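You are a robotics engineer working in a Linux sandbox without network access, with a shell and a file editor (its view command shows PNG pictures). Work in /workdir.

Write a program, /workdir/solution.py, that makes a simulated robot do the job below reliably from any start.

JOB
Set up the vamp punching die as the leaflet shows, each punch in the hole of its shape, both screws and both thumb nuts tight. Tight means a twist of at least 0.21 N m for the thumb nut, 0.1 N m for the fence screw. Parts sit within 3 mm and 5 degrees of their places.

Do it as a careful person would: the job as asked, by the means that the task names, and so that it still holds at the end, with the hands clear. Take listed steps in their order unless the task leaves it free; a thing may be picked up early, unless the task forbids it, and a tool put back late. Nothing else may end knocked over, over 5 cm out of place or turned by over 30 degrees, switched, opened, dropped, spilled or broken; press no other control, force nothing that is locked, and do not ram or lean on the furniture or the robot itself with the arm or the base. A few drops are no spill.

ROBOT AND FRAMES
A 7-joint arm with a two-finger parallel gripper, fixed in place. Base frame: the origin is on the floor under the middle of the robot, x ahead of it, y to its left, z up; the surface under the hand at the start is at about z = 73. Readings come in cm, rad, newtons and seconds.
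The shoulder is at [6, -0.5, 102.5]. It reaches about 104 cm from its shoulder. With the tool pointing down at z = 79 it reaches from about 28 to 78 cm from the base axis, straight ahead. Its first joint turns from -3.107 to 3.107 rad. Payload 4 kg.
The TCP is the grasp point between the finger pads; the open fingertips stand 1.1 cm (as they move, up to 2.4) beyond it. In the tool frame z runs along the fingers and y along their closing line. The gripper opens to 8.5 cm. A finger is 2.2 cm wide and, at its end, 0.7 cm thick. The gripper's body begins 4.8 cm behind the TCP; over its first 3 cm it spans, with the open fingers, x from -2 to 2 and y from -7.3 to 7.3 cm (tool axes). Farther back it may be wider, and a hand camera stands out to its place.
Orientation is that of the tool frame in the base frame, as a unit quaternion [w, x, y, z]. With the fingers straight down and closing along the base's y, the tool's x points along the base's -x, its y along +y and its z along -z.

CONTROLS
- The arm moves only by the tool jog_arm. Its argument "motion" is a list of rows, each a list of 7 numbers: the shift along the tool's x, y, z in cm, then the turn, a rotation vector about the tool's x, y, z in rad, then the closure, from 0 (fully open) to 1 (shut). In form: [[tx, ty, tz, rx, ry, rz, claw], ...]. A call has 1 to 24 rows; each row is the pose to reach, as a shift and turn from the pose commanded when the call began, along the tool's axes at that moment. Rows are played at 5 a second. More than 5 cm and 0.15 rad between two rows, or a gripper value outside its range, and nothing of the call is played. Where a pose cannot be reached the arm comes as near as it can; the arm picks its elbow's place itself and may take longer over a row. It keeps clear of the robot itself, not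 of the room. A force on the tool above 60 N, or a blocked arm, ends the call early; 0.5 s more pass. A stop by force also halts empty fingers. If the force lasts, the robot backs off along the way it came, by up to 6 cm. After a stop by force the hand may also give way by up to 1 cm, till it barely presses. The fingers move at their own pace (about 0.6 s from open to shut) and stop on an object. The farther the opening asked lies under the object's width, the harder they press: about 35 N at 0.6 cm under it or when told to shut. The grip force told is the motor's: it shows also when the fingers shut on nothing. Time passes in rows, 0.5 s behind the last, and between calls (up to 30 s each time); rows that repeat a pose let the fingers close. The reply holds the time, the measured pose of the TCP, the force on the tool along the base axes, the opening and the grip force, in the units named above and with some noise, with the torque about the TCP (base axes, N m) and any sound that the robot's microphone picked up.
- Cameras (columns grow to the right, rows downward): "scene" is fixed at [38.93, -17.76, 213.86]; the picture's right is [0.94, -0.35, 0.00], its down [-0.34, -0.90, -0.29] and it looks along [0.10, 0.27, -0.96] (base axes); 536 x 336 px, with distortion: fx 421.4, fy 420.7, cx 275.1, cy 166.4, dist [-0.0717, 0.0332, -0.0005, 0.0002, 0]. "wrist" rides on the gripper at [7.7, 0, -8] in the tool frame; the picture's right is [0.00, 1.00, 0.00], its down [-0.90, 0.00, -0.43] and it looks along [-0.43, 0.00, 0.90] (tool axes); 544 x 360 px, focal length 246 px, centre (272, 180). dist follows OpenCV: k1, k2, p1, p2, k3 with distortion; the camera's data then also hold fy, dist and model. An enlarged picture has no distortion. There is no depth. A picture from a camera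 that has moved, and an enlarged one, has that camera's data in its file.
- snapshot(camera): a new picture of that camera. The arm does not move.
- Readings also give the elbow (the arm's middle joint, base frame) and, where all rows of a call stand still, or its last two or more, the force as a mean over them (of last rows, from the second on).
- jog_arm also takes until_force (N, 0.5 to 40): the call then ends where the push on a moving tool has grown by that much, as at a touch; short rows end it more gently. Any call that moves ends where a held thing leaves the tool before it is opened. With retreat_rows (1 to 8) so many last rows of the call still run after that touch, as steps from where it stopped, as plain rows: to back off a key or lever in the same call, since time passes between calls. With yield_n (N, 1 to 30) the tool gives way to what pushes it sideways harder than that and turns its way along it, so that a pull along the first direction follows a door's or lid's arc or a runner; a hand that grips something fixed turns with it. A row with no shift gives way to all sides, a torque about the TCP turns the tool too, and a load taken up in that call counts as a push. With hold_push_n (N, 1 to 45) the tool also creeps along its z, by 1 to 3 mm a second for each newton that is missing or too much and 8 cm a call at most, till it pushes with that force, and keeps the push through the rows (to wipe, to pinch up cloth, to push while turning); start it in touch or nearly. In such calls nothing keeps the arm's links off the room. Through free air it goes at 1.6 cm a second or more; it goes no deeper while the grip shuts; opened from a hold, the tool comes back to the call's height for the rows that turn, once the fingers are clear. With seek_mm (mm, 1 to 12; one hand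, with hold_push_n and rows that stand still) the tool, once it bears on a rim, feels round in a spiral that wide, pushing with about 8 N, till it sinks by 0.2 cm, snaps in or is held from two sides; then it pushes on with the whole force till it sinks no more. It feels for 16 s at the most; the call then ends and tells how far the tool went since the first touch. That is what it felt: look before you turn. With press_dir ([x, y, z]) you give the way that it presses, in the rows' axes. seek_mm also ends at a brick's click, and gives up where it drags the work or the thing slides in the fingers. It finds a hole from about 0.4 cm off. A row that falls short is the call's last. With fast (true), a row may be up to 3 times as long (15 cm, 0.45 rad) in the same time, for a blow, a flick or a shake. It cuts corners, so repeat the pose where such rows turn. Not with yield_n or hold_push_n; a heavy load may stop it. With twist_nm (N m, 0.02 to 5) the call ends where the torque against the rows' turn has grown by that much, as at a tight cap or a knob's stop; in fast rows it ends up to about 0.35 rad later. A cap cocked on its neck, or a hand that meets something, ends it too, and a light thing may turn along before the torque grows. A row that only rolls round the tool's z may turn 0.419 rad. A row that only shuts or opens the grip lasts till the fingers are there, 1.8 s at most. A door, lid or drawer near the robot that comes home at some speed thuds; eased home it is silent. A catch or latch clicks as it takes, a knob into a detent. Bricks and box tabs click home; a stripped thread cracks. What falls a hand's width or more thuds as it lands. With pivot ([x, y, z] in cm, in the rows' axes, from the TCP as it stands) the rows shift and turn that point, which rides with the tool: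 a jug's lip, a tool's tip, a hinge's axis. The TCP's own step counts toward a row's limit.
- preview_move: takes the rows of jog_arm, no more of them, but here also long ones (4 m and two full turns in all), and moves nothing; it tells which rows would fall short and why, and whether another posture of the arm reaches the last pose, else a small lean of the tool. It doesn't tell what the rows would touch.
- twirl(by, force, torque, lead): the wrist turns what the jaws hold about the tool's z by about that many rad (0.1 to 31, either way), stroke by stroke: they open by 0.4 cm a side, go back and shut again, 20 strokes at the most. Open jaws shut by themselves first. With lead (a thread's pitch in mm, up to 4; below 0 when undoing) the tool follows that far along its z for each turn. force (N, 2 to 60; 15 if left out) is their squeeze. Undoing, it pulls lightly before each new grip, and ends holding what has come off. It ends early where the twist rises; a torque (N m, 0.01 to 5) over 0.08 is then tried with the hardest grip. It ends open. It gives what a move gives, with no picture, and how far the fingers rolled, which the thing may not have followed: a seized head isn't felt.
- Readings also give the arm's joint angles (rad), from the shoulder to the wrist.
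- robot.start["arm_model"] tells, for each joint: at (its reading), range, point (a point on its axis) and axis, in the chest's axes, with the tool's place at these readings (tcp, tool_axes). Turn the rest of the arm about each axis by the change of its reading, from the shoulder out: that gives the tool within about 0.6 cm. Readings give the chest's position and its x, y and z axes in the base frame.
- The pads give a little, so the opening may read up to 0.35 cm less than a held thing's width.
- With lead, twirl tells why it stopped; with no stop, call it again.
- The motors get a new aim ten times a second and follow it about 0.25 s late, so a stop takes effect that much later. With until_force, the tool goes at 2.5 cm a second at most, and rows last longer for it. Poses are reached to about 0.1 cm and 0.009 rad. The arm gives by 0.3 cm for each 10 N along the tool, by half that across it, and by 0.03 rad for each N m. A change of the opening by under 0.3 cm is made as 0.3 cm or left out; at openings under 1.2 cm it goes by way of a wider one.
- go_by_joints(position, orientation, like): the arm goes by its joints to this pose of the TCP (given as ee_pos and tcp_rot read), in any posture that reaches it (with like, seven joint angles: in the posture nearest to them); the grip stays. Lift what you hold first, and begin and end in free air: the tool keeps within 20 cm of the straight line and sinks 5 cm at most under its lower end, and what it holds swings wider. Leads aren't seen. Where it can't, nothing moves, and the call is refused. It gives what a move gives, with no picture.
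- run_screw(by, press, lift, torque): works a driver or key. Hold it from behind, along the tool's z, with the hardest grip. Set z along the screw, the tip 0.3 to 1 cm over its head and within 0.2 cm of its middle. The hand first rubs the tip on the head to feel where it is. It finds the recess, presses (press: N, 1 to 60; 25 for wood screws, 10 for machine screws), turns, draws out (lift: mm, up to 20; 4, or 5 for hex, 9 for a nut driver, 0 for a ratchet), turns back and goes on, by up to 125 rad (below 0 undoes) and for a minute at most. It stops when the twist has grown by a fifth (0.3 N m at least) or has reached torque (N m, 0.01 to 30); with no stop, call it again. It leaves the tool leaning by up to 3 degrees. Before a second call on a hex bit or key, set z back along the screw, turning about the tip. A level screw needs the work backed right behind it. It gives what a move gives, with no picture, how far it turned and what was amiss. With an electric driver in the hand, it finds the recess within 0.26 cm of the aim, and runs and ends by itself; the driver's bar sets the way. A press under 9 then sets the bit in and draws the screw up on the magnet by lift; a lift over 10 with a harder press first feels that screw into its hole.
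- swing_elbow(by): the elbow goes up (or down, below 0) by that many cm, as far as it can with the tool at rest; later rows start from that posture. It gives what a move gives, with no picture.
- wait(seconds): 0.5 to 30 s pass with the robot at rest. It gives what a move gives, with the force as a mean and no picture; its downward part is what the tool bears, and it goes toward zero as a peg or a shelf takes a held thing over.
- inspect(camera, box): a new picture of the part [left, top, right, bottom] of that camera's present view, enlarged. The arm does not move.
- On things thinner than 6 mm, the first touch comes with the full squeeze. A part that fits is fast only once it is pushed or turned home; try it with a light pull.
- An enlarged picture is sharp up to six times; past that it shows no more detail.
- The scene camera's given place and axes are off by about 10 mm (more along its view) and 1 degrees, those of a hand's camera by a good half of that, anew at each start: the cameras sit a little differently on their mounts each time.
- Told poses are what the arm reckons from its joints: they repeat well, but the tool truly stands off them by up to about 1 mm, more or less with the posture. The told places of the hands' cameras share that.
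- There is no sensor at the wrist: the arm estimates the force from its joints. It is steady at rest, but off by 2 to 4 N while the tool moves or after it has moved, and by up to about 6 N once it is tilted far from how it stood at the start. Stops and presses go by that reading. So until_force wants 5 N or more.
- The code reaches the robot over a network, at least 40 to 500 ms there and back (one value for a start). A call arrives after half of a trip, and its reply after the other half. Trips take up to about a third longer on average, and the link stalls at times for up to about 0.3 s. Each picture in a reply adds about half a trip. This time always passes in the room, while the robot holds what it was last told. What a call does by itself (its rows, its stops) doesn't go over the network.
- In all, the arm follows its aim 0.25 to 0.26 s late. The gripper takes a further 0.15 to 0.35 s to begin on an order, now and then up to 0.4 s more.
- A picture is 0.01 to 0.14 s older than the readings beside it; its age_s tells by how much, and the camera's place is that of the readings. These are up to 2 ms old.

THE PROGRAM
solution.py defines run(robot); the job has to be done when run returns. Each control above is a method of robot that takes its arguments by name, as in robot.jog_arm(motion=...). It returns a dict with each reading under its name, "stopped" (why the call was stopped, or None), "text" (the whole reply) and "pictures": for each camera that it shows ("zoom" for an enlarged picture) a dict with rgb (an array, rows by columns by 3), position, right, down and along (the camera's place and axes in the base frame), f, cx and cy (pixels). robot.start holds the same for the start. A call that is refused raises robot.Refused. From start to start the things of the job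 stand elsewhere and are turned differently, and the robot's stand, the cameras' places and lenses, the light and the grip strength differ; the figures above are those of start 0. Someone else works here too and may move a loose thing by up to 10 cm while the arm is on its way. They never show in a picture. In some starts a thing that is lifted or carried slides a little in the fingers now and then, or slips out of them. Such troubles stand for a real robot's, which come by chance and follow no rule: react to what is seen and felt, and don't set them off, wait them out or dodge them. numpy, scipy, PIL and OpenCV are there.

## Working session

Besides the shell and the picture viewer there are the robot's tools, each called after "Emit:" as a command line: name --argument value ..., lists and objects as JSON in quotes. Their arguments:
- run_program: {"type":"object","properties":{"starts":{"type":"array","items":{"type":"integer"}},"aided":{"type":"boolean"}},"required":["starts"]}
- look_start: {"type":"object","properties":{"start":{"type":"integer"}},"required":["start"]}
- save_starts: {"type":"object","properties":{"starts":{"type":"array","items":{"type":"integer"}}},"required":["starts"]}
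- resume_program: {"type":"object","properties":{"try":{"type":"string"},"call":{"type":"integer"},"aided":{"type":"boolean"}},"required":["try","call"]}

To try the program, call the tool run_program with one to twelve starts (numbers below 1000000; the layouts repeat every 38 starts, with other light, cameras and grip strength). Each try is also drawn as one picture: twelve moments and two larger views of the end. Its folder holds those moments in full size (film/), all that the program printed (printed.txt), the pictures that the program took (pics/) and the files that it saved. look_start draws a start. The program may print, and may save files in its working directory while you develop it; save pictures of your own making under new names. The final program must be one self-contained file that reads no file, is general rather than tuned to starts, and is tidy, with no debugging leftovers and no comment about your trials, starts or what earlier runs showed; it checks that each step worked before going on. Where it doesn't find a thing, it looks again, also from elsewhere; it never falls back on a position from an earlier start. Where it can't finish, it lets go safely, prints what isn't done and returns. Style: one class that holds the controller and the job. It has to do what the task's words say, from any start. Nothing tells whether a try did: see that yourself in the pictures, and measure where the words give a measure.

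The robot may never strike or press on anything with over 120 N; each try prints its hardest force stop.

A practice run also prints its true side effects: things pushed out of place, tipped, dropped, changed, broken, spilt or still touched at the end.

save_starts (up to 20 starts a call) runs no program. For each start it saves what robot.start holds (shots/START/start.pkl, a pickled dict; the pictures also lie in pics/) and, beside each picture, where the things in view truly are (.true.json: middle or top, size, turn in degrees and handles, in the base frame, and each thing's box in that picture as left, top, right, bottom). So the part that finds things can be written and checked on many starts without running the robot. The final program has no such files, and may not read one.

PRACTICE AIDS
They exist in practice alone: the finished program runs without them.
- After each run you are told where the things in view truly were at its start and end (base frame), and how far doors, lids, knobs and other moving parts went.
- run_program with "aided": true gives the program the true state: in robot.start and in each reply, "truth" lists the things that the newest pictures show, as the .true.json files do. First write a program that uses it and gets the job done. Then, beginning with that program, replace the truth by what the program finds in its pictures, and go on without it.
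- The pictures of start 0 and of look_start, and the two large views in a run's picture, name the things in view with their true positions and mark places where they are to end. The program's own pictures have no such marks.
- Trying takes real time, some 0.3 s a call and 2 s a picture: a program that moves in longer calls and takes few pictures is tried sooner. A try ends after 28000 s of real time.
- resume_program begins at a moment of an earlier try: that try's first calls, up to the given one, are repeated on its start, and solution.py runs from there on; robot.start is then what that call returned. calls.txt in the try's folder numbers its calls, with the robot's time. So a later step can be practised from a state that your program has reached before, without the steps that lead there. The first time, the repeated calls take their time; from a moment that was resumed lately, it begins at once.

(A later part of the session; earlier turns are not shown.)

```bash
cd /workdir; wc -l src/*.py; cat src/e_class.py
```

```text
  146 src/a_geom.py
  297 src/b_vision.py
   79 src/c_1parts.py
  191 src/c_search.py
  111 src/d_arm.py
  254 src/d_plan.py
  619 src/e_class.py
    4 src/z_run.py
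 1701 total


# ---------------------------------------------------------------- the job

class Setback(Exception):
    """A move did not work out."""


class DieSetter:
    """Finds the die and its parts with the hand's camera and puts them together.

    A thing is a record of its sort and its place, whether it is trusted to be there and whether it is seated.
    """

    def __init__(self, robot):
        self.robot = robot
        self.read(robot.start)
        self.goal = self.here
        self.claw = 1 - min(self.opening / FULL_OPENING, 1)
        self.lens = robot.start['pictures']['wrist']
        self.told_mount = inv(self.here) @ self.told_eye(self.lens)
        self.correction = np.eye(4)
        self.board = self.base = self.backdrop = self.room = self.held = None
        self.steps = [Record(sort=sort, seat=seat, thing=None, tries=0, turned=0, tight=False)
                      for sort, seat in LEAFLET_STEPS]
        self.things = []
        self.surveys = 0
        self.outdated = True

    # ------------------------------------------------------------ moving

    def read(self, reply):
        self.here = pose(reply['ee_pos'], Rotation.from_quat(np.roll(reply['tcp_rot'], -1)).as_rotvec())
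        self.joints = np.array(reply['joint angles'])
        self.opening = reply['grip_width']
        return reply

    def set_opening(self, opening):
        self.claw = float(np.clip(1 - opening / FULL_OPENING, 0, 1))
        self.read(self.robot.jog_arm(motion=[[0] * 6 + [self.claw]]))

    def play(self, poses, **guards):
        """Takes the tool through the poses. Returns why it stopped early, or None."""
        stopped = None
        while poses and not stopped:
            back, rows = inv(self.goal), []
            for place in poses[:24]:
                step = back @ place
                if rows and norm(turn_of(step)) > 1.5:
                    break
                rows.append([*step[:3, 3], *turn_of(step), self.claw])
            reply = self.read(self.robot.jog_arm(motion=rows, **guards))
            stopped = reply['stopped'] or ('a pose is out of reach' if 'out of reach' in reply['text'] else None)
            self.goal, poses = self.here if stopped else poses[len(rows) - 1], poses[len(rows):]
        if self.held and stopped:
            self.set_opening(0)
        if self.held and self.opening < 0.3:
            lost, self.held = self.held.thing, None
            self.forget(lost)
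            raise Setback(f'the {lost.sort.name} has slipped out')
        return stopped

    def move(self, poses):
        """Goes through free air and comes to rest."""
        stopped = self.play(poses + poses[-1:] * 2)
        if stopped:
            raise Setback(stopped)
        self.goal = between(self.goal, self.here, 0.5)

    def lack(self, tool):
        """How much higher than this pose the hand and what it holds have to be for free travel."""
        if self.room is None:
            return 0
        points = np.concatenate(hand_points(1, 6))
        if self.held:
            points = np.r_[points, carry(self.held.pose, self.held.thing.sort.body.points)]
        return sunk(self.room.near, carry(tool, points)) + 1.2

    def route(self, target):
        """Poses along a way that clears everything: up, over and down to the target. None if there is none."""
        start, step = self.goal, 2.5 if self.held else 4.5
        ends = raised(start, self.lack(start)), target
        for _ in range(20):
            way = swing(*ends, self.joints, step)
            lacking = max(map(self.lack, way))
            if lacking < 0.3:
                up = line(start, ends[0], step) + [ends[0]] if ends[0] is not start else []
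                down = [ends[1]] + line(ends[1], target, step) if ends[1] is not target else []
                return up + way + down
            level = min(end[2, 3] for end in ends) + lacking + 0.5
            ends = [raised(end, level - end[2, 3]) for end in ends]
        return None

    def travel(self, target):
        """Goes to the target, or as low over it as is safe."""
        if abs(self.joints[2]) > 0.6:
            self.read(self.robot.swing_elbow(by=30))
        target = raised(target, self.lack(target))
        way = self.route(target)
        if way is None or self.lack(target) > 1:
            raise Setback('the way is not free')
        self.move(way)

    def take_posture(self, target):
        """Goes to a pose in free air with the elbow straight up."""
        with suppress(self.robot.Refused):
            self.read(self.robot.go_by_joints(
                position=target[:3, 3].tolist(), like=joints_for(target).tolist(),
                orientation=np.roll(Rotation.from_matrix(target[:3, :3]).as_quat(), 1).tolist()))
            self.goal = self.here
        self.travel(target)

    @staticmethod
    def backed_off(tool, distance):
        """The pose moved as nearly upward as the fingers can slide along what is between them."""
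        return nudged(tool, unit(Z - tool[2, 1] * tool[:3, 1]) * distance)

    def lower(self, tool, slowly, force):
        """Brings the tool down to this pose, the last cm slowly, or till it meets the force. Returns the way left."""
        above, near = self.backed_off(tool, max(slowly, 2.5)), self.backed_off(tool, slowly)
        way = line(self.goal, above, 2) + line(above, near, 1) if self.goal[2, 3] > above[2, 3] + 0.3 else []
        self.play(way + line((way or [self.goal])[-1], tool, 0.24) + [tool] * 2, until_force=force)
        return self.here[2, 3] - tool[2, 3]

    def press(self, poses, force, **guards):
        """Takes the tool through the poses while it pushes straight down."""
        self.play(poses, hold_push_n=force, press_dir=(-self.goal[2, :3]).tolist(), **guards)
        self.goal = self.here

    def withdraw(self):
        self.move(line(self.goal, self.backed_off(self.goal, 2.5), 0.9))

    # ------------------------------------------------------------ looking

    @staticmethod
    def told_eye(picture):
        return np.r_[np.c_[picture['right'], picture['down'], picture['along'], picture['position']], [[0, 0, 0, 1]]]

    @property
    def mount(self):
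        return self.told_mount @ self.correction

    def photo(self, points, margin):
        """A picture of the hand's camera that is enlarged to these points and a margin (cm) round them."""
        lens = self.lens
        size = np.array(lens['rgb'].shape[1::-1])
        seen = carry(inv(self.here @ self.mount), points)
        pixels = project(Record(f=lens['f'], centre=(lens['cx'], lens['cy'])), seen)
        span = np.ptp(pixels, axis=0) + 2 * margin * lens['f'] / seen[:, 2].mean()
        half = size / 2 * np.clip((span / size).max(), 1 / 6, 0.99)
        middle = np.clip((pixels.min(0) + pixels.max(0)) / 2, half, size - half)
        reply = self.robot.inspect(camera='wrist', box=np.r_[middle - half, middle + half].tolist())
        picture = reply['pictures']['zoom']
        told = self.told_eye(picture)
        return Record(rgb=picture['rgb'], f=picture['f'], centre=np.array([picture['cx'], picture['cy']]) - 0.5,
                      scale=picture['f'] / seen[:, 2].mean(), told=told, eye=told @ self.correction,
                      opening=self.opening, blockers=[(fingers(self.opening), inv(self.mount))])

    def viewpoint(self, point, yaw, distance, lean=(0, 0, 0)):
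        """A pose from which the camera sees the point above the fingers, looking down but for the lean."""
        sight = carry(self.mount, unit(np.array([0, -0.24, 1])) * distance)
        options = []
        for extra in deg(np.arange(-40, 51, 5)):
            tool = pose(point, outward(point, -90) * extra) @ pose(turn=lean) @ hand(yaw, deg(12)) @ pose(-sight)
            options.append((-abs(extra) - 2 * strain(tool) - 0.1 * max(0, self.lack(tool)), tool))
        return best_of(options)[1]

    def look_round(self, middle, distance, turn, subjects):
        """Two pictures of each subject (its points): from left and right of the middle, or as turned (degrees)."""
        axis, views = outward(middle, turn), []
        for lean in sorted((-22, 22), key=lambda lean: lean * np.cross(axis, self.here[:3, 3] - middle)[2]):
            self.travel(self.viewpoint(middle, bearing(middle), distance, axis * deg(lean)))
            views.append([self.photo(points, 1.6) for points in subjects])
        return list(zip(*views))

    def look_at_die(self, turn, height=3, *subjects):
        """Two pictures of the whole die and two of each subject on it."""
        place = self.base.place
        return self.look_round(carry(place, Z * height), 25, turn, [carry(place, BASE.body.points), *subjects])

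    def calibrate_on_fingers(self):
        """Finds where the camera really sits on the hand, from how it sees the finger pads."""
        views = []
        for opening in (7, 1.2):
            self.set_opening(opening)
            view = self.photo(carry(self.here @ PAD_FRAME, pads(self.opening).points), 1.1)
            views.append(changed(view, eye=np.eye(4), blockers=[]))
        for reach, step in ((2.6, 0.16), (0.7, 0.06)):
            shifts, place = grid_of(step, 0.6 * reach, 0.6 * reach, reach), inv(self.mount) @ PAD_FRAME
            score = sum(slide([view], pads(view.opening), [place], [shifts], 0.6 * step) for view in views)
            place = nudged(place, shifts[score.argmax()])
            figures, (support, _) = align(
                [(view, pads(view.opening), lambda figures: pose(figures[:3], figures[3:]) @ place) for view in views],
                [0.3] * 3 + [0.01] * 3, (0.2, 0.2, 0.15, 0.1, 0.1, 0.05, 0.05))
            self.correction = inv(self.told_mount) @ PAD_FRAME @ inv(pose(figures[:3], figures[3:]) @ place)
        return support.min()

    def calibrate_on_die(self, views, place):
        """Turns the camera about the finger pads till its views of the base agree. Returns their support and its place.

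        Each view may be off by a little, as the arm is not quite where it reckons.
        """
        pivot = pose(inv(self.mount)[:3, 3])

        def corrected(figures):
            return self.correction @ pivot @ pose(turn=figures[:3]) @ inv(pivot)

        def moved(figures):
            return nudged(place, figures[3:6], Z * figures[6])

        def seen_from(i):
            return lambda figures: (pose((*figures[7 + 2 * i:9 + 2 * i], 0))
                                    @ inv(views[i].told @ corrected(figures)) @ moved(figures))

        figures, (support, _) = align([(view, BASE.body, seen_from(i)) for i, view in enumerate(views)],
                                      [0.005] * 3 + [1, 1, 1, 0.05] + [0.03] * 2 * len(views),
                                      (0.2, 0.2, 0.15, 0.1, 0.1, 0.05, 0.05))
        self.correction = corrected(figures)
        return support.min(), moved(figures)

    def seek_die(self, heading):
        """Looks for the die's base in this direction and calibrates the camera on it. Returns its place."""
        middle = carry(pose(SHOULDER * (1, 1, 0), Z * heading), [53, 0, 73.5])
        self.take_posture(self.viewpoint(middle, heading, 46))
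        on_fingers = self.calibrate_on_fingers()
        area = pose(middle, Z * heading) @ pose((-24, -42, 0.4))
        views = [self.photo(carry(area, [(4, side, 0), (44, side + 44, 0)]), 0) for side in (0, 40)]
        place, views = find_base(views, area, (48, 84))[1], []
        for yaw, lean in deg([(-80, 0), (0, -18), (80, 0), (20, 28)]):
            self.travel(self.viewpoint(carry(place, Z * 3), yaw_of(place[:, 1]) + yaw, 28, place[:3, 0] * lean))
            views.append(self.photo(carry(place, BASE.body.points), 1.5))
            place = best_pose(views, BASE.body, [place], grid_of(0.2, 1.4, 1.4, 1.4), 0.15)
            place = refine(views, BASE.body, place, (1, 1, 1, 0, 0, 0.05), (0.4, 0.3, 0.2))[1]
        on_die, place = self.calibrate_on_die(views, place)
        self.note('calib', on_fingers, on_die, self.correction[:3, 3], turn_of(self.correction), place[:3, 3], turn_of(place))
        if min(on_fingers, on_die) < 0.3:
            raise Setback('the die is not there')
        return place

    def find_die(self):
        """Finds the die's base, and with it the board."""
        for heading in bearing(self.here[:3, 3]) + deg([0, -30, 30, -15, 15, -55]):
            with suppress(Setback):
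                self.board = self.seek_die(heading)
                self.base = Record(sort=BASE, place=self.board, seated=True, trusted=True)
                self.backdrop, self.things = (BACKDROP, self.board), [self.base]
                self.chart()
                return
        raise Setback('the die is not to be found')

    def find_leaflet(self):
        """Finds the leaflet's stand. Till then the hand keeps away from all that is behind the board's rail."""
        board = self.board
        places = [board @ pose((0, 21, -0.9), Z * turn) @ pose(turn=X * deg(60)) for turn in deg(np.arange(-24, 25, 2))]
        shifts = grid_of(0.7, 21, 7, 0) @ board[:3, :3].T
        for lean in deg([38, 25]):
            self.travel(self.viewpoint(carry(board, (0, 25, 8)), yaw_of(board[:, 1]), 46, board[:3, 0] * lean))
            views = [self.photo(carry(places[12], LEAFLET.points), 12)]
            support, place = refine(views, LEAFLET, best_pose(views, LEAFLET, places, shifts, 0.5),
                                    (1, 1, 0.3, 0.03, 0.03, 0.05), (1.5, 1, 0.7, 0.5))
            self.note('leaflet', support, self.where(place))
            if support > 0.5:
                self.backdrop = STAND, place
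                self.chart()
                return

    def bodies(self, but=None):
        return [(thing.sort.bulk, thing.place) for thing in self.things if thing.trusted and thing is not but]

    def chart(self, but=None):
        """Maps the heights of all that is known."""
        bodies = [(thing.sort.bulk, thing.place) for thing in self.things if thing is not but]
        self.room = surroundings(relief(self.board[:3, 3], [(BOARD, self.board), self.backdrop] + bodies))

    def footing(self, but=None):
        """The map of what a loose part may rest on."""
        return widened(relief(self.board[:3, 3], [(BOARD, self.board)] + self.bodies(but)), -0.1)

    def follow_die(self, views):
        """Corrects the place of the base, which is loose on the board, and of all that is on it."""
        old = self.base.place
        support, place = track(amid(views, self.bodies(self.base)), BASE, old)
        if support < BASE.sure:
            place = find_base(views, old @ pose((-25, -20, 0)), (50, 40))[1]
            support, place = track(views, BASE, nudged(place, Z * (old - place)[2, 3]))
        self.note('die', round(support, 2), self.where(place, True))
        if support < BASE.sure:
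            self.outdated = True
< truncated lines 299-335 >
...] + [(FLOOR, self.board)] * (sort is SCREW))
            if sort.colour:
                fits = find_small(seen, sort, count, area, extent, self.footing())
            else:
                fits = find_flat(seen, edges_at, sort, self.footing())
            if sort is wanted:
                seats = [self.seat(step) for step in self.steps if step.sort is sort and not self.is_seated(step)]
                fits = distinct(sort, fits + [find_seated(seen, sort, seat) for seat in seats])
            self.note('found', sort.name, np.array([support for support, _ in fits]))
            spare = 2 * (sum(support > sort.sure for support, _ in fits) < count)
            for support, place in fits[:count + spare]:
                gaps = [norm(carry(thing.place, thing.sort.body.middle) - carry(place, sort.body.middle))
                        for thing in self.things]
                if support > 0.75 * sort.sure and min(gaps) > 0.9:
                    trusted = count > 0 and support > sort.sure
                    self.things.append(Record(sort=sort, place=place, seated=False, trusted=trusted))
                    count -= 1
        self.outdated = False
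        self.chart()

    def examine(self, thing):
        """Looks closely at a thing from two sides, or from four, and corrects its place. Forgets it if it is gone."""
        sort, views = thing.sort, []
        self.chart()
        for turn in (0, 90):
            middle, points = carry(thing.place, sort.body.middle), carry(thing.place, sort.body.points)
            on_die = carry(inv(self.base.place), middle)
            if (abs(on_die[:2]) < (11, 6)).all():
                wide, close = self.look_at_die(turn, on_die[2], points)
                self.follow_die(wide)
            else:
                close, = self.look_round(middle, 20 if sort.colour else 25, turn, [points])
            views += close
            seen, ground = amid(views, self.bodies(thing)), self.footing(thing)
            support, place = locate(seen, sort, thing.place, ground)
            self.note('examine', sort.name, round(support, 2), self.where(place), 'was', self.where(thing.place))
            if support > sort.sure + 0.03 * (not turn):
                thing.place, thing.trusted = settled(seen, sort, place, ground), True
                return
            if support < 0.4 * sort.sure:
                break
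        self.forget(thing)
        raise Setback(f'the {sort.name} is not where it was')

    def forget(self, thing):
        """Gives up a place at which a thing is not; if it surely was there, all loose things have to be found anew."""
        self.things = [other for other in self.things if other is not thing]
        self.outdated |= thing.trusted
        thing.seated = False

    # ------------------------------------------------------------ handling

    def pick(self, thing, grip):
        """Takes a thing up, after a last look from right above."""
        sort = thing.sort
        tool = tool_for(grip, sort, thing.place, self.room)
        self.claw = 1 - max(grip.opening, 4) / FULL_OPENING
        self.travel(raised(tool, 4.5))
        views = amid([self.photo(carry(thing.place, sort.body.points), 1.2)], self.bodies(thing))
        support, place = refine(views, sort.body, thing.place, (0.1, 0.1, 0, 0, 0, 0.03), (0.15, 0.1, 0.08))
        self.note('last look', round(support, 2), (place - thing.place)[:3, 3], 'tool', self.where(tool), self.joints)
        if support < 0.6 * sort.sure:
            raise Setback(f'the {sort.name} has moved')
        tool = place @ inv(thing.place) @ tool
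        self.set_opening(grip.opening)
        short = self.lower(tool, 0.8, 7)
        if short > 0.35:
            raise Setback(f'the fingers meet something over the {sort.name}')
        if self.goal is not tool:
            self.move([nudged(self.goal, Z * 0.12)])
        missed = (inv(self.here) @ tool)[:3, 3] * (1, 0, 1)
        self.set_opening(0)
        self.note('gripped', round(short, 2), self.opening, round(grip.width, 2), missed)
        if not -0.4 - sort.give < self.opening - grip.width < 0.3:
            self.set_opening(grip.opening)
            self.withdraw()
            raise Setback(f'the fingers did not close on the {sort.name}')
        self.held = Record(thing=thing, grip=grip, pose=nudged(inv(grip.pose), missed), origin=thing.place,
                           down=-tool[2, :3])
        self.withdraw()

    def has_slid(self):
        """Looks how the part sits in the fingers now. Returns whether that has changed."""
        held, expected = self.held, self.held.pose
        view = changed(self.photo(carry(self.here @ expected, held.thing.sort.body.points), 1.3), eye=self.mount)
        pinch = Z * (tip_reach(held.grip.width) - 0.75)
        held.pose = find_in_hand(view, held.thing.sort, expected, pinch, [held.down, -self.here[2, :3]])
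        self.note('in hand', (held.pose - expected)[:3, 3], turn_of(held.pose @ inv(expected)), self.opening)
        return held.pose is not expected

    def put(self, place, seating):
        """Brings the held part to the place, feeling for the way in if that is its seat, and lets it go."""
        held, sort = self.held, self.held.thing.sort
        place = tool_for(held.grip, sort, place, self.room) @ inv(held.grip.pose)
        self.travel(raised(place @ inv(held.pose), 3))
        if self.has_slid():
            if seating and hand_costs(place @ inv(held.pose), held.grip, self.room, 0.2)[0] == np.inf:
                raise Setback(f'the {sort.name} has slid in the fingers')
            self.travel(raised(place @ inv(held.pose), 3))
        tool = place @ inv(held.pose)
        way_in = sunk(self.room.roomy, carry(place, sort.body.points))
        short = self.lower(tool, way_in + 0.6, 12 if seating else 6)
        self.note('put', round(short, 2), self.where(tool), self.joints)
        if seating and short > 0.4:
            self.press([self.goal] * 3, 10, seek_mm=5)
            self.note('sought', (self.here - tool)[:3, 3])
            if self.here[2, 3] - tool[2, 3] > 0.4:
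                raise Setback(f'the {sort.name} does not go into its seat')
        held.thing.place = nudged(place, -Z * sort.drop * seating)
        self.release()

    def release(self):
        self.set_opening(self.held.grip.opening)
        self.held = None
        self.withdraw()

    def set_aside(self):
        """Puts what the hand holds down on a free spot."""
        held, sort = self.held, self.held.thing.sort
        self.withdraw()
        places = [stop.place for stop in resting_places(sort, held.origin, self.room.wide)] + [held.origin]
        self.put(next(place for place in places if tool_for(held.grip, sort, place, self.room) is not None), False)

    def shift(self, thing, seat):
        """Takes a thing to its seat, or else to where it can be gripped better. Returns whether it could."""
        self.chart(but=thing)
        for gap in (0.35, 0.17):
            grip, place = choose_grip(thing.sort, thing.place, seat, self.room, gap)
            if grip:
                self.note('plan', thing.sort.name, grip.costs, grip.width, gap, 'seat' if place is seat else self.where(place))
                self.pick(thing, grip)
                self.put(place, place is seat)
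                return True
        return False

    def drag(self, thing):
        """Presses the shut fingers on a part and draws it to where there is room for them. Returns whether it could."""
        tool, shift = choose_drag(thing.sort, thing.place, self.room)
        if tool is None:
            return False
        self.note('drag', self.where(tool), shift @ self.board[:3, :3])
        self.claw = 1
        self.travel(raised(tool, 3))
        self.lower(nudged(tool, -0.4 * Z), 1.2, 5)
        self.press([self.goal] * 3 + line(self.goal, nudged(self.goal, shift), 0.25), 8)
        self.withdraw()
        thing.place = nudged(thing.place, shift)
        return True

    def clear_neighbour(self, thing):
        """Takes the nearest loose part away from a thing. Returns whether it could."""
        def distance(other):
            ends = [carry(one.place, one.sort.body.points[::4]) for one in (thing, other)]
            return norm(ends[0][:, None] - ends[1], axis=2).min()

        loose = [other for other in self.things if not other.seated and other.sort.name in PART_NAMES]
        for other in sorted(loose, key=distance):
            if other is not thing and distance(other) < 6:
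                self.note('neighbour', other.sort.name)
                self.examine(other)
                if self.shift(other, None):
                    self.examine(other)
                    return True
        return False

    def recover(self):
        """Frees the hand after a setback and looks whether the die has been pushed."""
        if self.held:
            self.set_aside()
        if not self.outdated:
            self.chart()
            self.follow_die(self.look_at_die(0)[0])

    # ------------------------------------------------------------ the leaflet's steps

    @staticmethod
    def is_seated(step):
        return bool(step.thing and step.thing.seated)

    def open_steps(self):
        """The steps that are not done, the next one first. A pair of screws or nuts is turned down by turns."""
        def order(step):
            return PART_NAMES.index(step.sort.name), self.is_seated(step), step.turned

        return sorted((step for step in self.steps if not self.is_seated(step) or step.sort.thread and not step.tight),
                      key=order)

    def seat(self, step):
        """Where the step's part has to go: on the base, or for a screw into the fence's hole."""
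        seat = self.base.place @ step.seat
        if step.sort is SCREW:
            holes = carry(self.steps[0].thing.place, [X * 4.5, X * -4.5]) - seat[:3, 3]
            seat = nudged(seat, min(holes, key=norm) * (1, 1, 0))
        return seat

    def sits(self, thing, step, leeway=1.0):
        """Whether the thing is in the step's seat, or screwed down from there."""
        seat = self.seat(step)
        if step.sort.thread:
            seat = nudged(seat, Z * min(0, thing.place[2, 3] - seat[2, 3]))
        gap, angle = likeness(step.sort, thing.place, seat)
        return gap < leeway * step.sort.play[0] and angle < leeway * deg(step.sort.play[1])

    def candidate(self, step):
        """The loose thing to go on with; the board is surveyed if none is known."""
        def loose():
            return [thing for thing in self.things if thing.sort is step.sort and not thing.seated]

        if self.outdated or not loose():
            self.survey(step.sort)
        if not loose():
            step.tries += 2
            raise Setback(f'no {step.sort.name} is to be found')
        return min(loose(), key=lambda thing: (not thing.trusted, norm((thing.place - self.seat(step))[:3, 3])))

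    def install(self, step):
        """Brings a part one move nearer to the step's seat, or sees that it is there."""
        sort, thing = step.sort, self.candidate(step)
        self.examine(thing)
        seat = self.seat(step)
        if self.sits(thing, step):
            step.thing, thing.seated = thing, True
            self.note('SEATED', sort.name, self.where(thing.place))
            if not (sort is FENCE or sort.thread):
                thing.place = seat
        elif not (self.shift(thing, nudged(seat, Z * sort.drop)) or self.drag(thing) or self.clear_neighbour(thing)):
            raise Setback(f'the {sort.name} cannot be gripped')

    def tighten(self, step):
        """Turns a screw or nut down with the fingers for a while. It is tight once it is down and takes the torque."""
        thing, sort, thread = step.thing, step.sort, step.sort.thread
        self.chart(but=thing)
        seat, width = self.base.place @ step.seat, np.ptp(sort.outline[:, 0])
        head = carry(thing.place, Z * sort.grip[0])
        aside = (head - seat[:3, 3]) * (1, 1, 0)
        point, yaw = head - aside + Z * (0.1 + tip_reach(width)), bearing(head)
        if norm(aside) > 0.1:
            # The fingers close along the way the head is off, which sets it straight.
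            yaw += wrap(2 * (yaw_of(aside) - yaw) + np.pi) / 2
        tool = pose(point) @ hand(yaw)
        self.claw = 1 - (width + 0.8 + 2 * norm(aside)) / FULL_OPENING
        self.travel(raised(tool, 3))
        if self.lower(tool, 0.8, 7) > 0.2:
            raise Setback(f'the fingers meet something over the {sort.name}')
        step.turned += 1
        reply = self.read(self.robot.twirl(by=20, force=15, lead=thread.lead, torque=thread.torque))
        self.note('twirl', reply['stopped'], reply['fingers rolled'], (self.here - tool)[:3, 3], aside)
        self.goal, self.claw = self.here, 1 - self.opening / FULL_OPENING
        thing.place = nudged(seat, Z * (thing.place[2, 3] - seat[2, 3] + self.here[2, 3] - tool[2, 3]))
        self.withdraw()
        self.examine(thing)
        thing.seated = self.sits(thing, step)
        down = thing.place[2, 3] < seat[2, 3] - thread.length + 0.22
        step.tight = thing.seated and down and 'torque asked' in (reply['stopped'] or '')

    def assemble(self):
        """Does the leaflet's steps in their order, trying again after each setback."""
        trouble = None
        while self.open_steps():
            step = self.open_steps()[0]
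            step.tries += 1
            if step.tries > (22 if step.sort.thread else 15):
                raise Setback(trouble or f'the {step.sort.name} does not get into its place')
            try:
                if trouble:
                    self.recover()
                step, trouble = self.open_steps()[0], None
                (self.tighten if self.is_seated(step) else self.install)(step)
            except (Setback, self.robot.Refused) as setback:
                trouble = str(setback)
                self.note('SETBACK', trouble)

    def let_go(self):
        """Puts down what the hand may still hold and takes the hand up, clear of everything."""
        with suppress(Setback, self.robot.Refused):
            if self.held:
                self.set_aside()
        with suppress(Setback, self.robot.Refused):
            if self.held:
                self.lower(nudged(self.goal, Z * (self.board[2, 3] + 2 - self.goal[2, 3])), 3, 6)
                self.release()
            self.travel(raised(self.goal, 6))

    def work(self):
        try:
            self.find_die()
            with suppress(Setback):
                self.find_leaflet()
            self.assemble()
            print('The die is set up; both screws and both thumb nuts are tight.')
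        except (Setback, self.robot.Refused) as setback:
            print(f'Stopped, as {setback}. Not done:', ', '.join(
                f'tightening a {step.sort.name}' if self.is_seated(step) else f'fitting a {step.sort.name}'
                for step in self.open_steps()))
        self.let_go()
```

```bash
cd /workdir; cat src/d_arm.py
```

```text
# ---------------------------------------------------------------- the arm and its hand

SHOULDER, UPPER_ARM, FOREARM, WRIST_TO_TCP = np.array([6, 0, 102.5]), 42.08, 31.44, 30.95
FULL_OPENING = 8.5
PAD_FRAME = np.eye(4)[:, [2, 0, 1, 3]]


def hand(yaw, pitch=0):
    """The hand pointing down with its camera toward yaw, then pitched toward the camera's side."""
    return pose(turn=Z * (yaw + np.pi)) @ pose(turn=Y * (np.pi + pitch))


def tool_at(joints):
    """The tool's pose for joint angles that keep the elbow in the arm's upright plane."""
    q1, q2, _, q4, q5, q6, q7 = joints
    return (pose(SHOULDER, Z * q1) @ pose(turn=Y * q2) @ pose(Z * UPPER_ARM, Y * q4) @ pose(Z * FOREARM, -Z * q5)
            @ pose(turn=Y * q6) @ pose(Z * WRIST_TO_TCP, Z * (np.pi - q7)))


def postures(tool):
    """The inverses of tool_at, with the wrist bent either way; beyond the arm's reach, the stretched arm's."""
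    x, y, z = tool[:3, 3] - WRIST_TO_TCP * tool[:3, 2] - SHOULDER
    bend = (x * x + y * y + z * z - UPPER_ARM ** 2 - FOREARM ** 2) / (2 * UPPER_ARM * FOREARM)
    q1, q4 = np.arctan2(y, x), np.arccos(min(0.98, max(-0.8, bend)))
    q2 = np.arctan2(np.hypot(x, y), z) - np.arctan2(FOREARM * np.sin(q4), UPPER_ARM + FOREARM * np.cos(q4))
    wrist = (pose(turn=Z * q1) @ pose(turn=Y * (q2 + q4))).T @ tool
    return [np.array([q1, q2, 0, q4, -np.arctan2(way * wrist[1, 2], way * wrist[0, 2]), way * np.arccos(min(1, wrist[2, 2])),
                      np.arctan2(way * wrist[2, 1], way * wrist[2, 0])]) for way in (1, -1)]


def awkwardness(joints):
    _, q2, _, q4, q5, q6, q7 = joints
    roll = max(abs(q7), abs(q7 + q5) * (abs(q6) < 0.4))
    spare = np.array([q2 + 0.35, q4 - 0.25, 2.48 - q4, 2.0 - abs(q5), abs(q6) - 0.2, 1.95 - abs(q6), 2.75 - roll])
    return 100 * (spare.min() < 0) + (0.3 - spare).clip(0).sum() + 0.03 * abs(q7) + 0.3 * (q6 < 0)


def joints_for(tool):
    return min(postures(tool), key=awkwardness)


def strain(tool):
    """How awkward the pose is for the arm: 0 when easy, infinite when out of range."""
    least = min(map(awkwardness, postures(tool)))
    return least if least < 100 else np.inf


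def raised(tool, rise):
    """The pose that much higher, or as near to that as the arm gets."""
    if rise <= 0:
        return tool
    joints = joints_for(nudged(tool, Z * rise))
    joints[5] = np.clip(joints[5], -1.97, 1.97)
    return tool_at(joints)


def bearing(point):
    return yaw_of(point - SHOULDER)


def outward(point, turn=0):
    """The level direction away from the robot at this point, turned to the left by so many degrees."""
    return carry(pose(turn=Z * (bearing(point) + deg(turn))), X)


def tip_reach(opening):
    """How far the fingertips stand beyond the TCP."""
    return np.sqrt(5.9 ** 2 - (opening / 2 - 0.49) ** 2) - 3.4


def pads(opening):
    """The two finger pads with their rubber faces, in PAD_FRAME."""
    middle = tip_reach(opening) - 1.875
    rounded, square = oblong(3.75, 2.2, middle, rounding=0.48), oblong(3.75, 2.2, middle)
    outline = np.r_[rounded[:4], square[1:3], rounded[12:]]
    return shape(*[(outline, *sorted(side * (opening / 2 + np.array(layer))))
                   for side in (-1, 1) for layer in ((0, 0.15), (0.15, 0.66))], spacing=0.13)


def fingers(opening):
    """What the hand hides from its own camera, in the tool's frame."""
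    tip = tip_reach(opening)
    return shape(*[(finger, tip - 6, tip + 0.03) for finger in
                   (oblong(2.26, 1.5, 0, side * (opening / 2 + 0.72)) for side in (-1, 1))],
                 *[(oblong(3, 5, 0, side * (opening / 2 + 2.8)), -9, tip - 3.3) for side in (-1, 1)], spacing=9)


def between(start, end, share):
    return nudged(start, share * (end[:3, 3] - start[:3, 3]), share * turn_of(end @ inv(start)))


def line(start, end, step):
    """Poses along the straight way, at most step apart."""
    count = int(max(norm(end[:3, 3] - start[:3, 3]) / step, norm(turn_of(end @ inv(start))) / 0.13)) + 1
    return [between(start, end, (i + 1) / count) for i in range(count)]


def swing(start, end, joints, step):
    """Poses along the way on which all joints turn evenly, from about the given angles on."""
    first = joints + min((wrap(posture - joints) for posture in postures(start)), key=norm)
    last = joints_for(end)
    count = 4
    while True:
        poses = [tool_at(first + (last - first) * i / count) for i in range(count + 1)]
        longest = max(max(norm(b[:3, 3] - a[:3, 3]) / step, norm(turn_of(b @ inv(a))) / 0.14)
                      for a, b in zip(poses, poses[1:]))
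        if longest <= 1:
            return line(start, poses[1], step + 0.1) + poses[2:-1] + line(poses[-2], end, step + 0.1)
        count = int(count * longest) + 1
```

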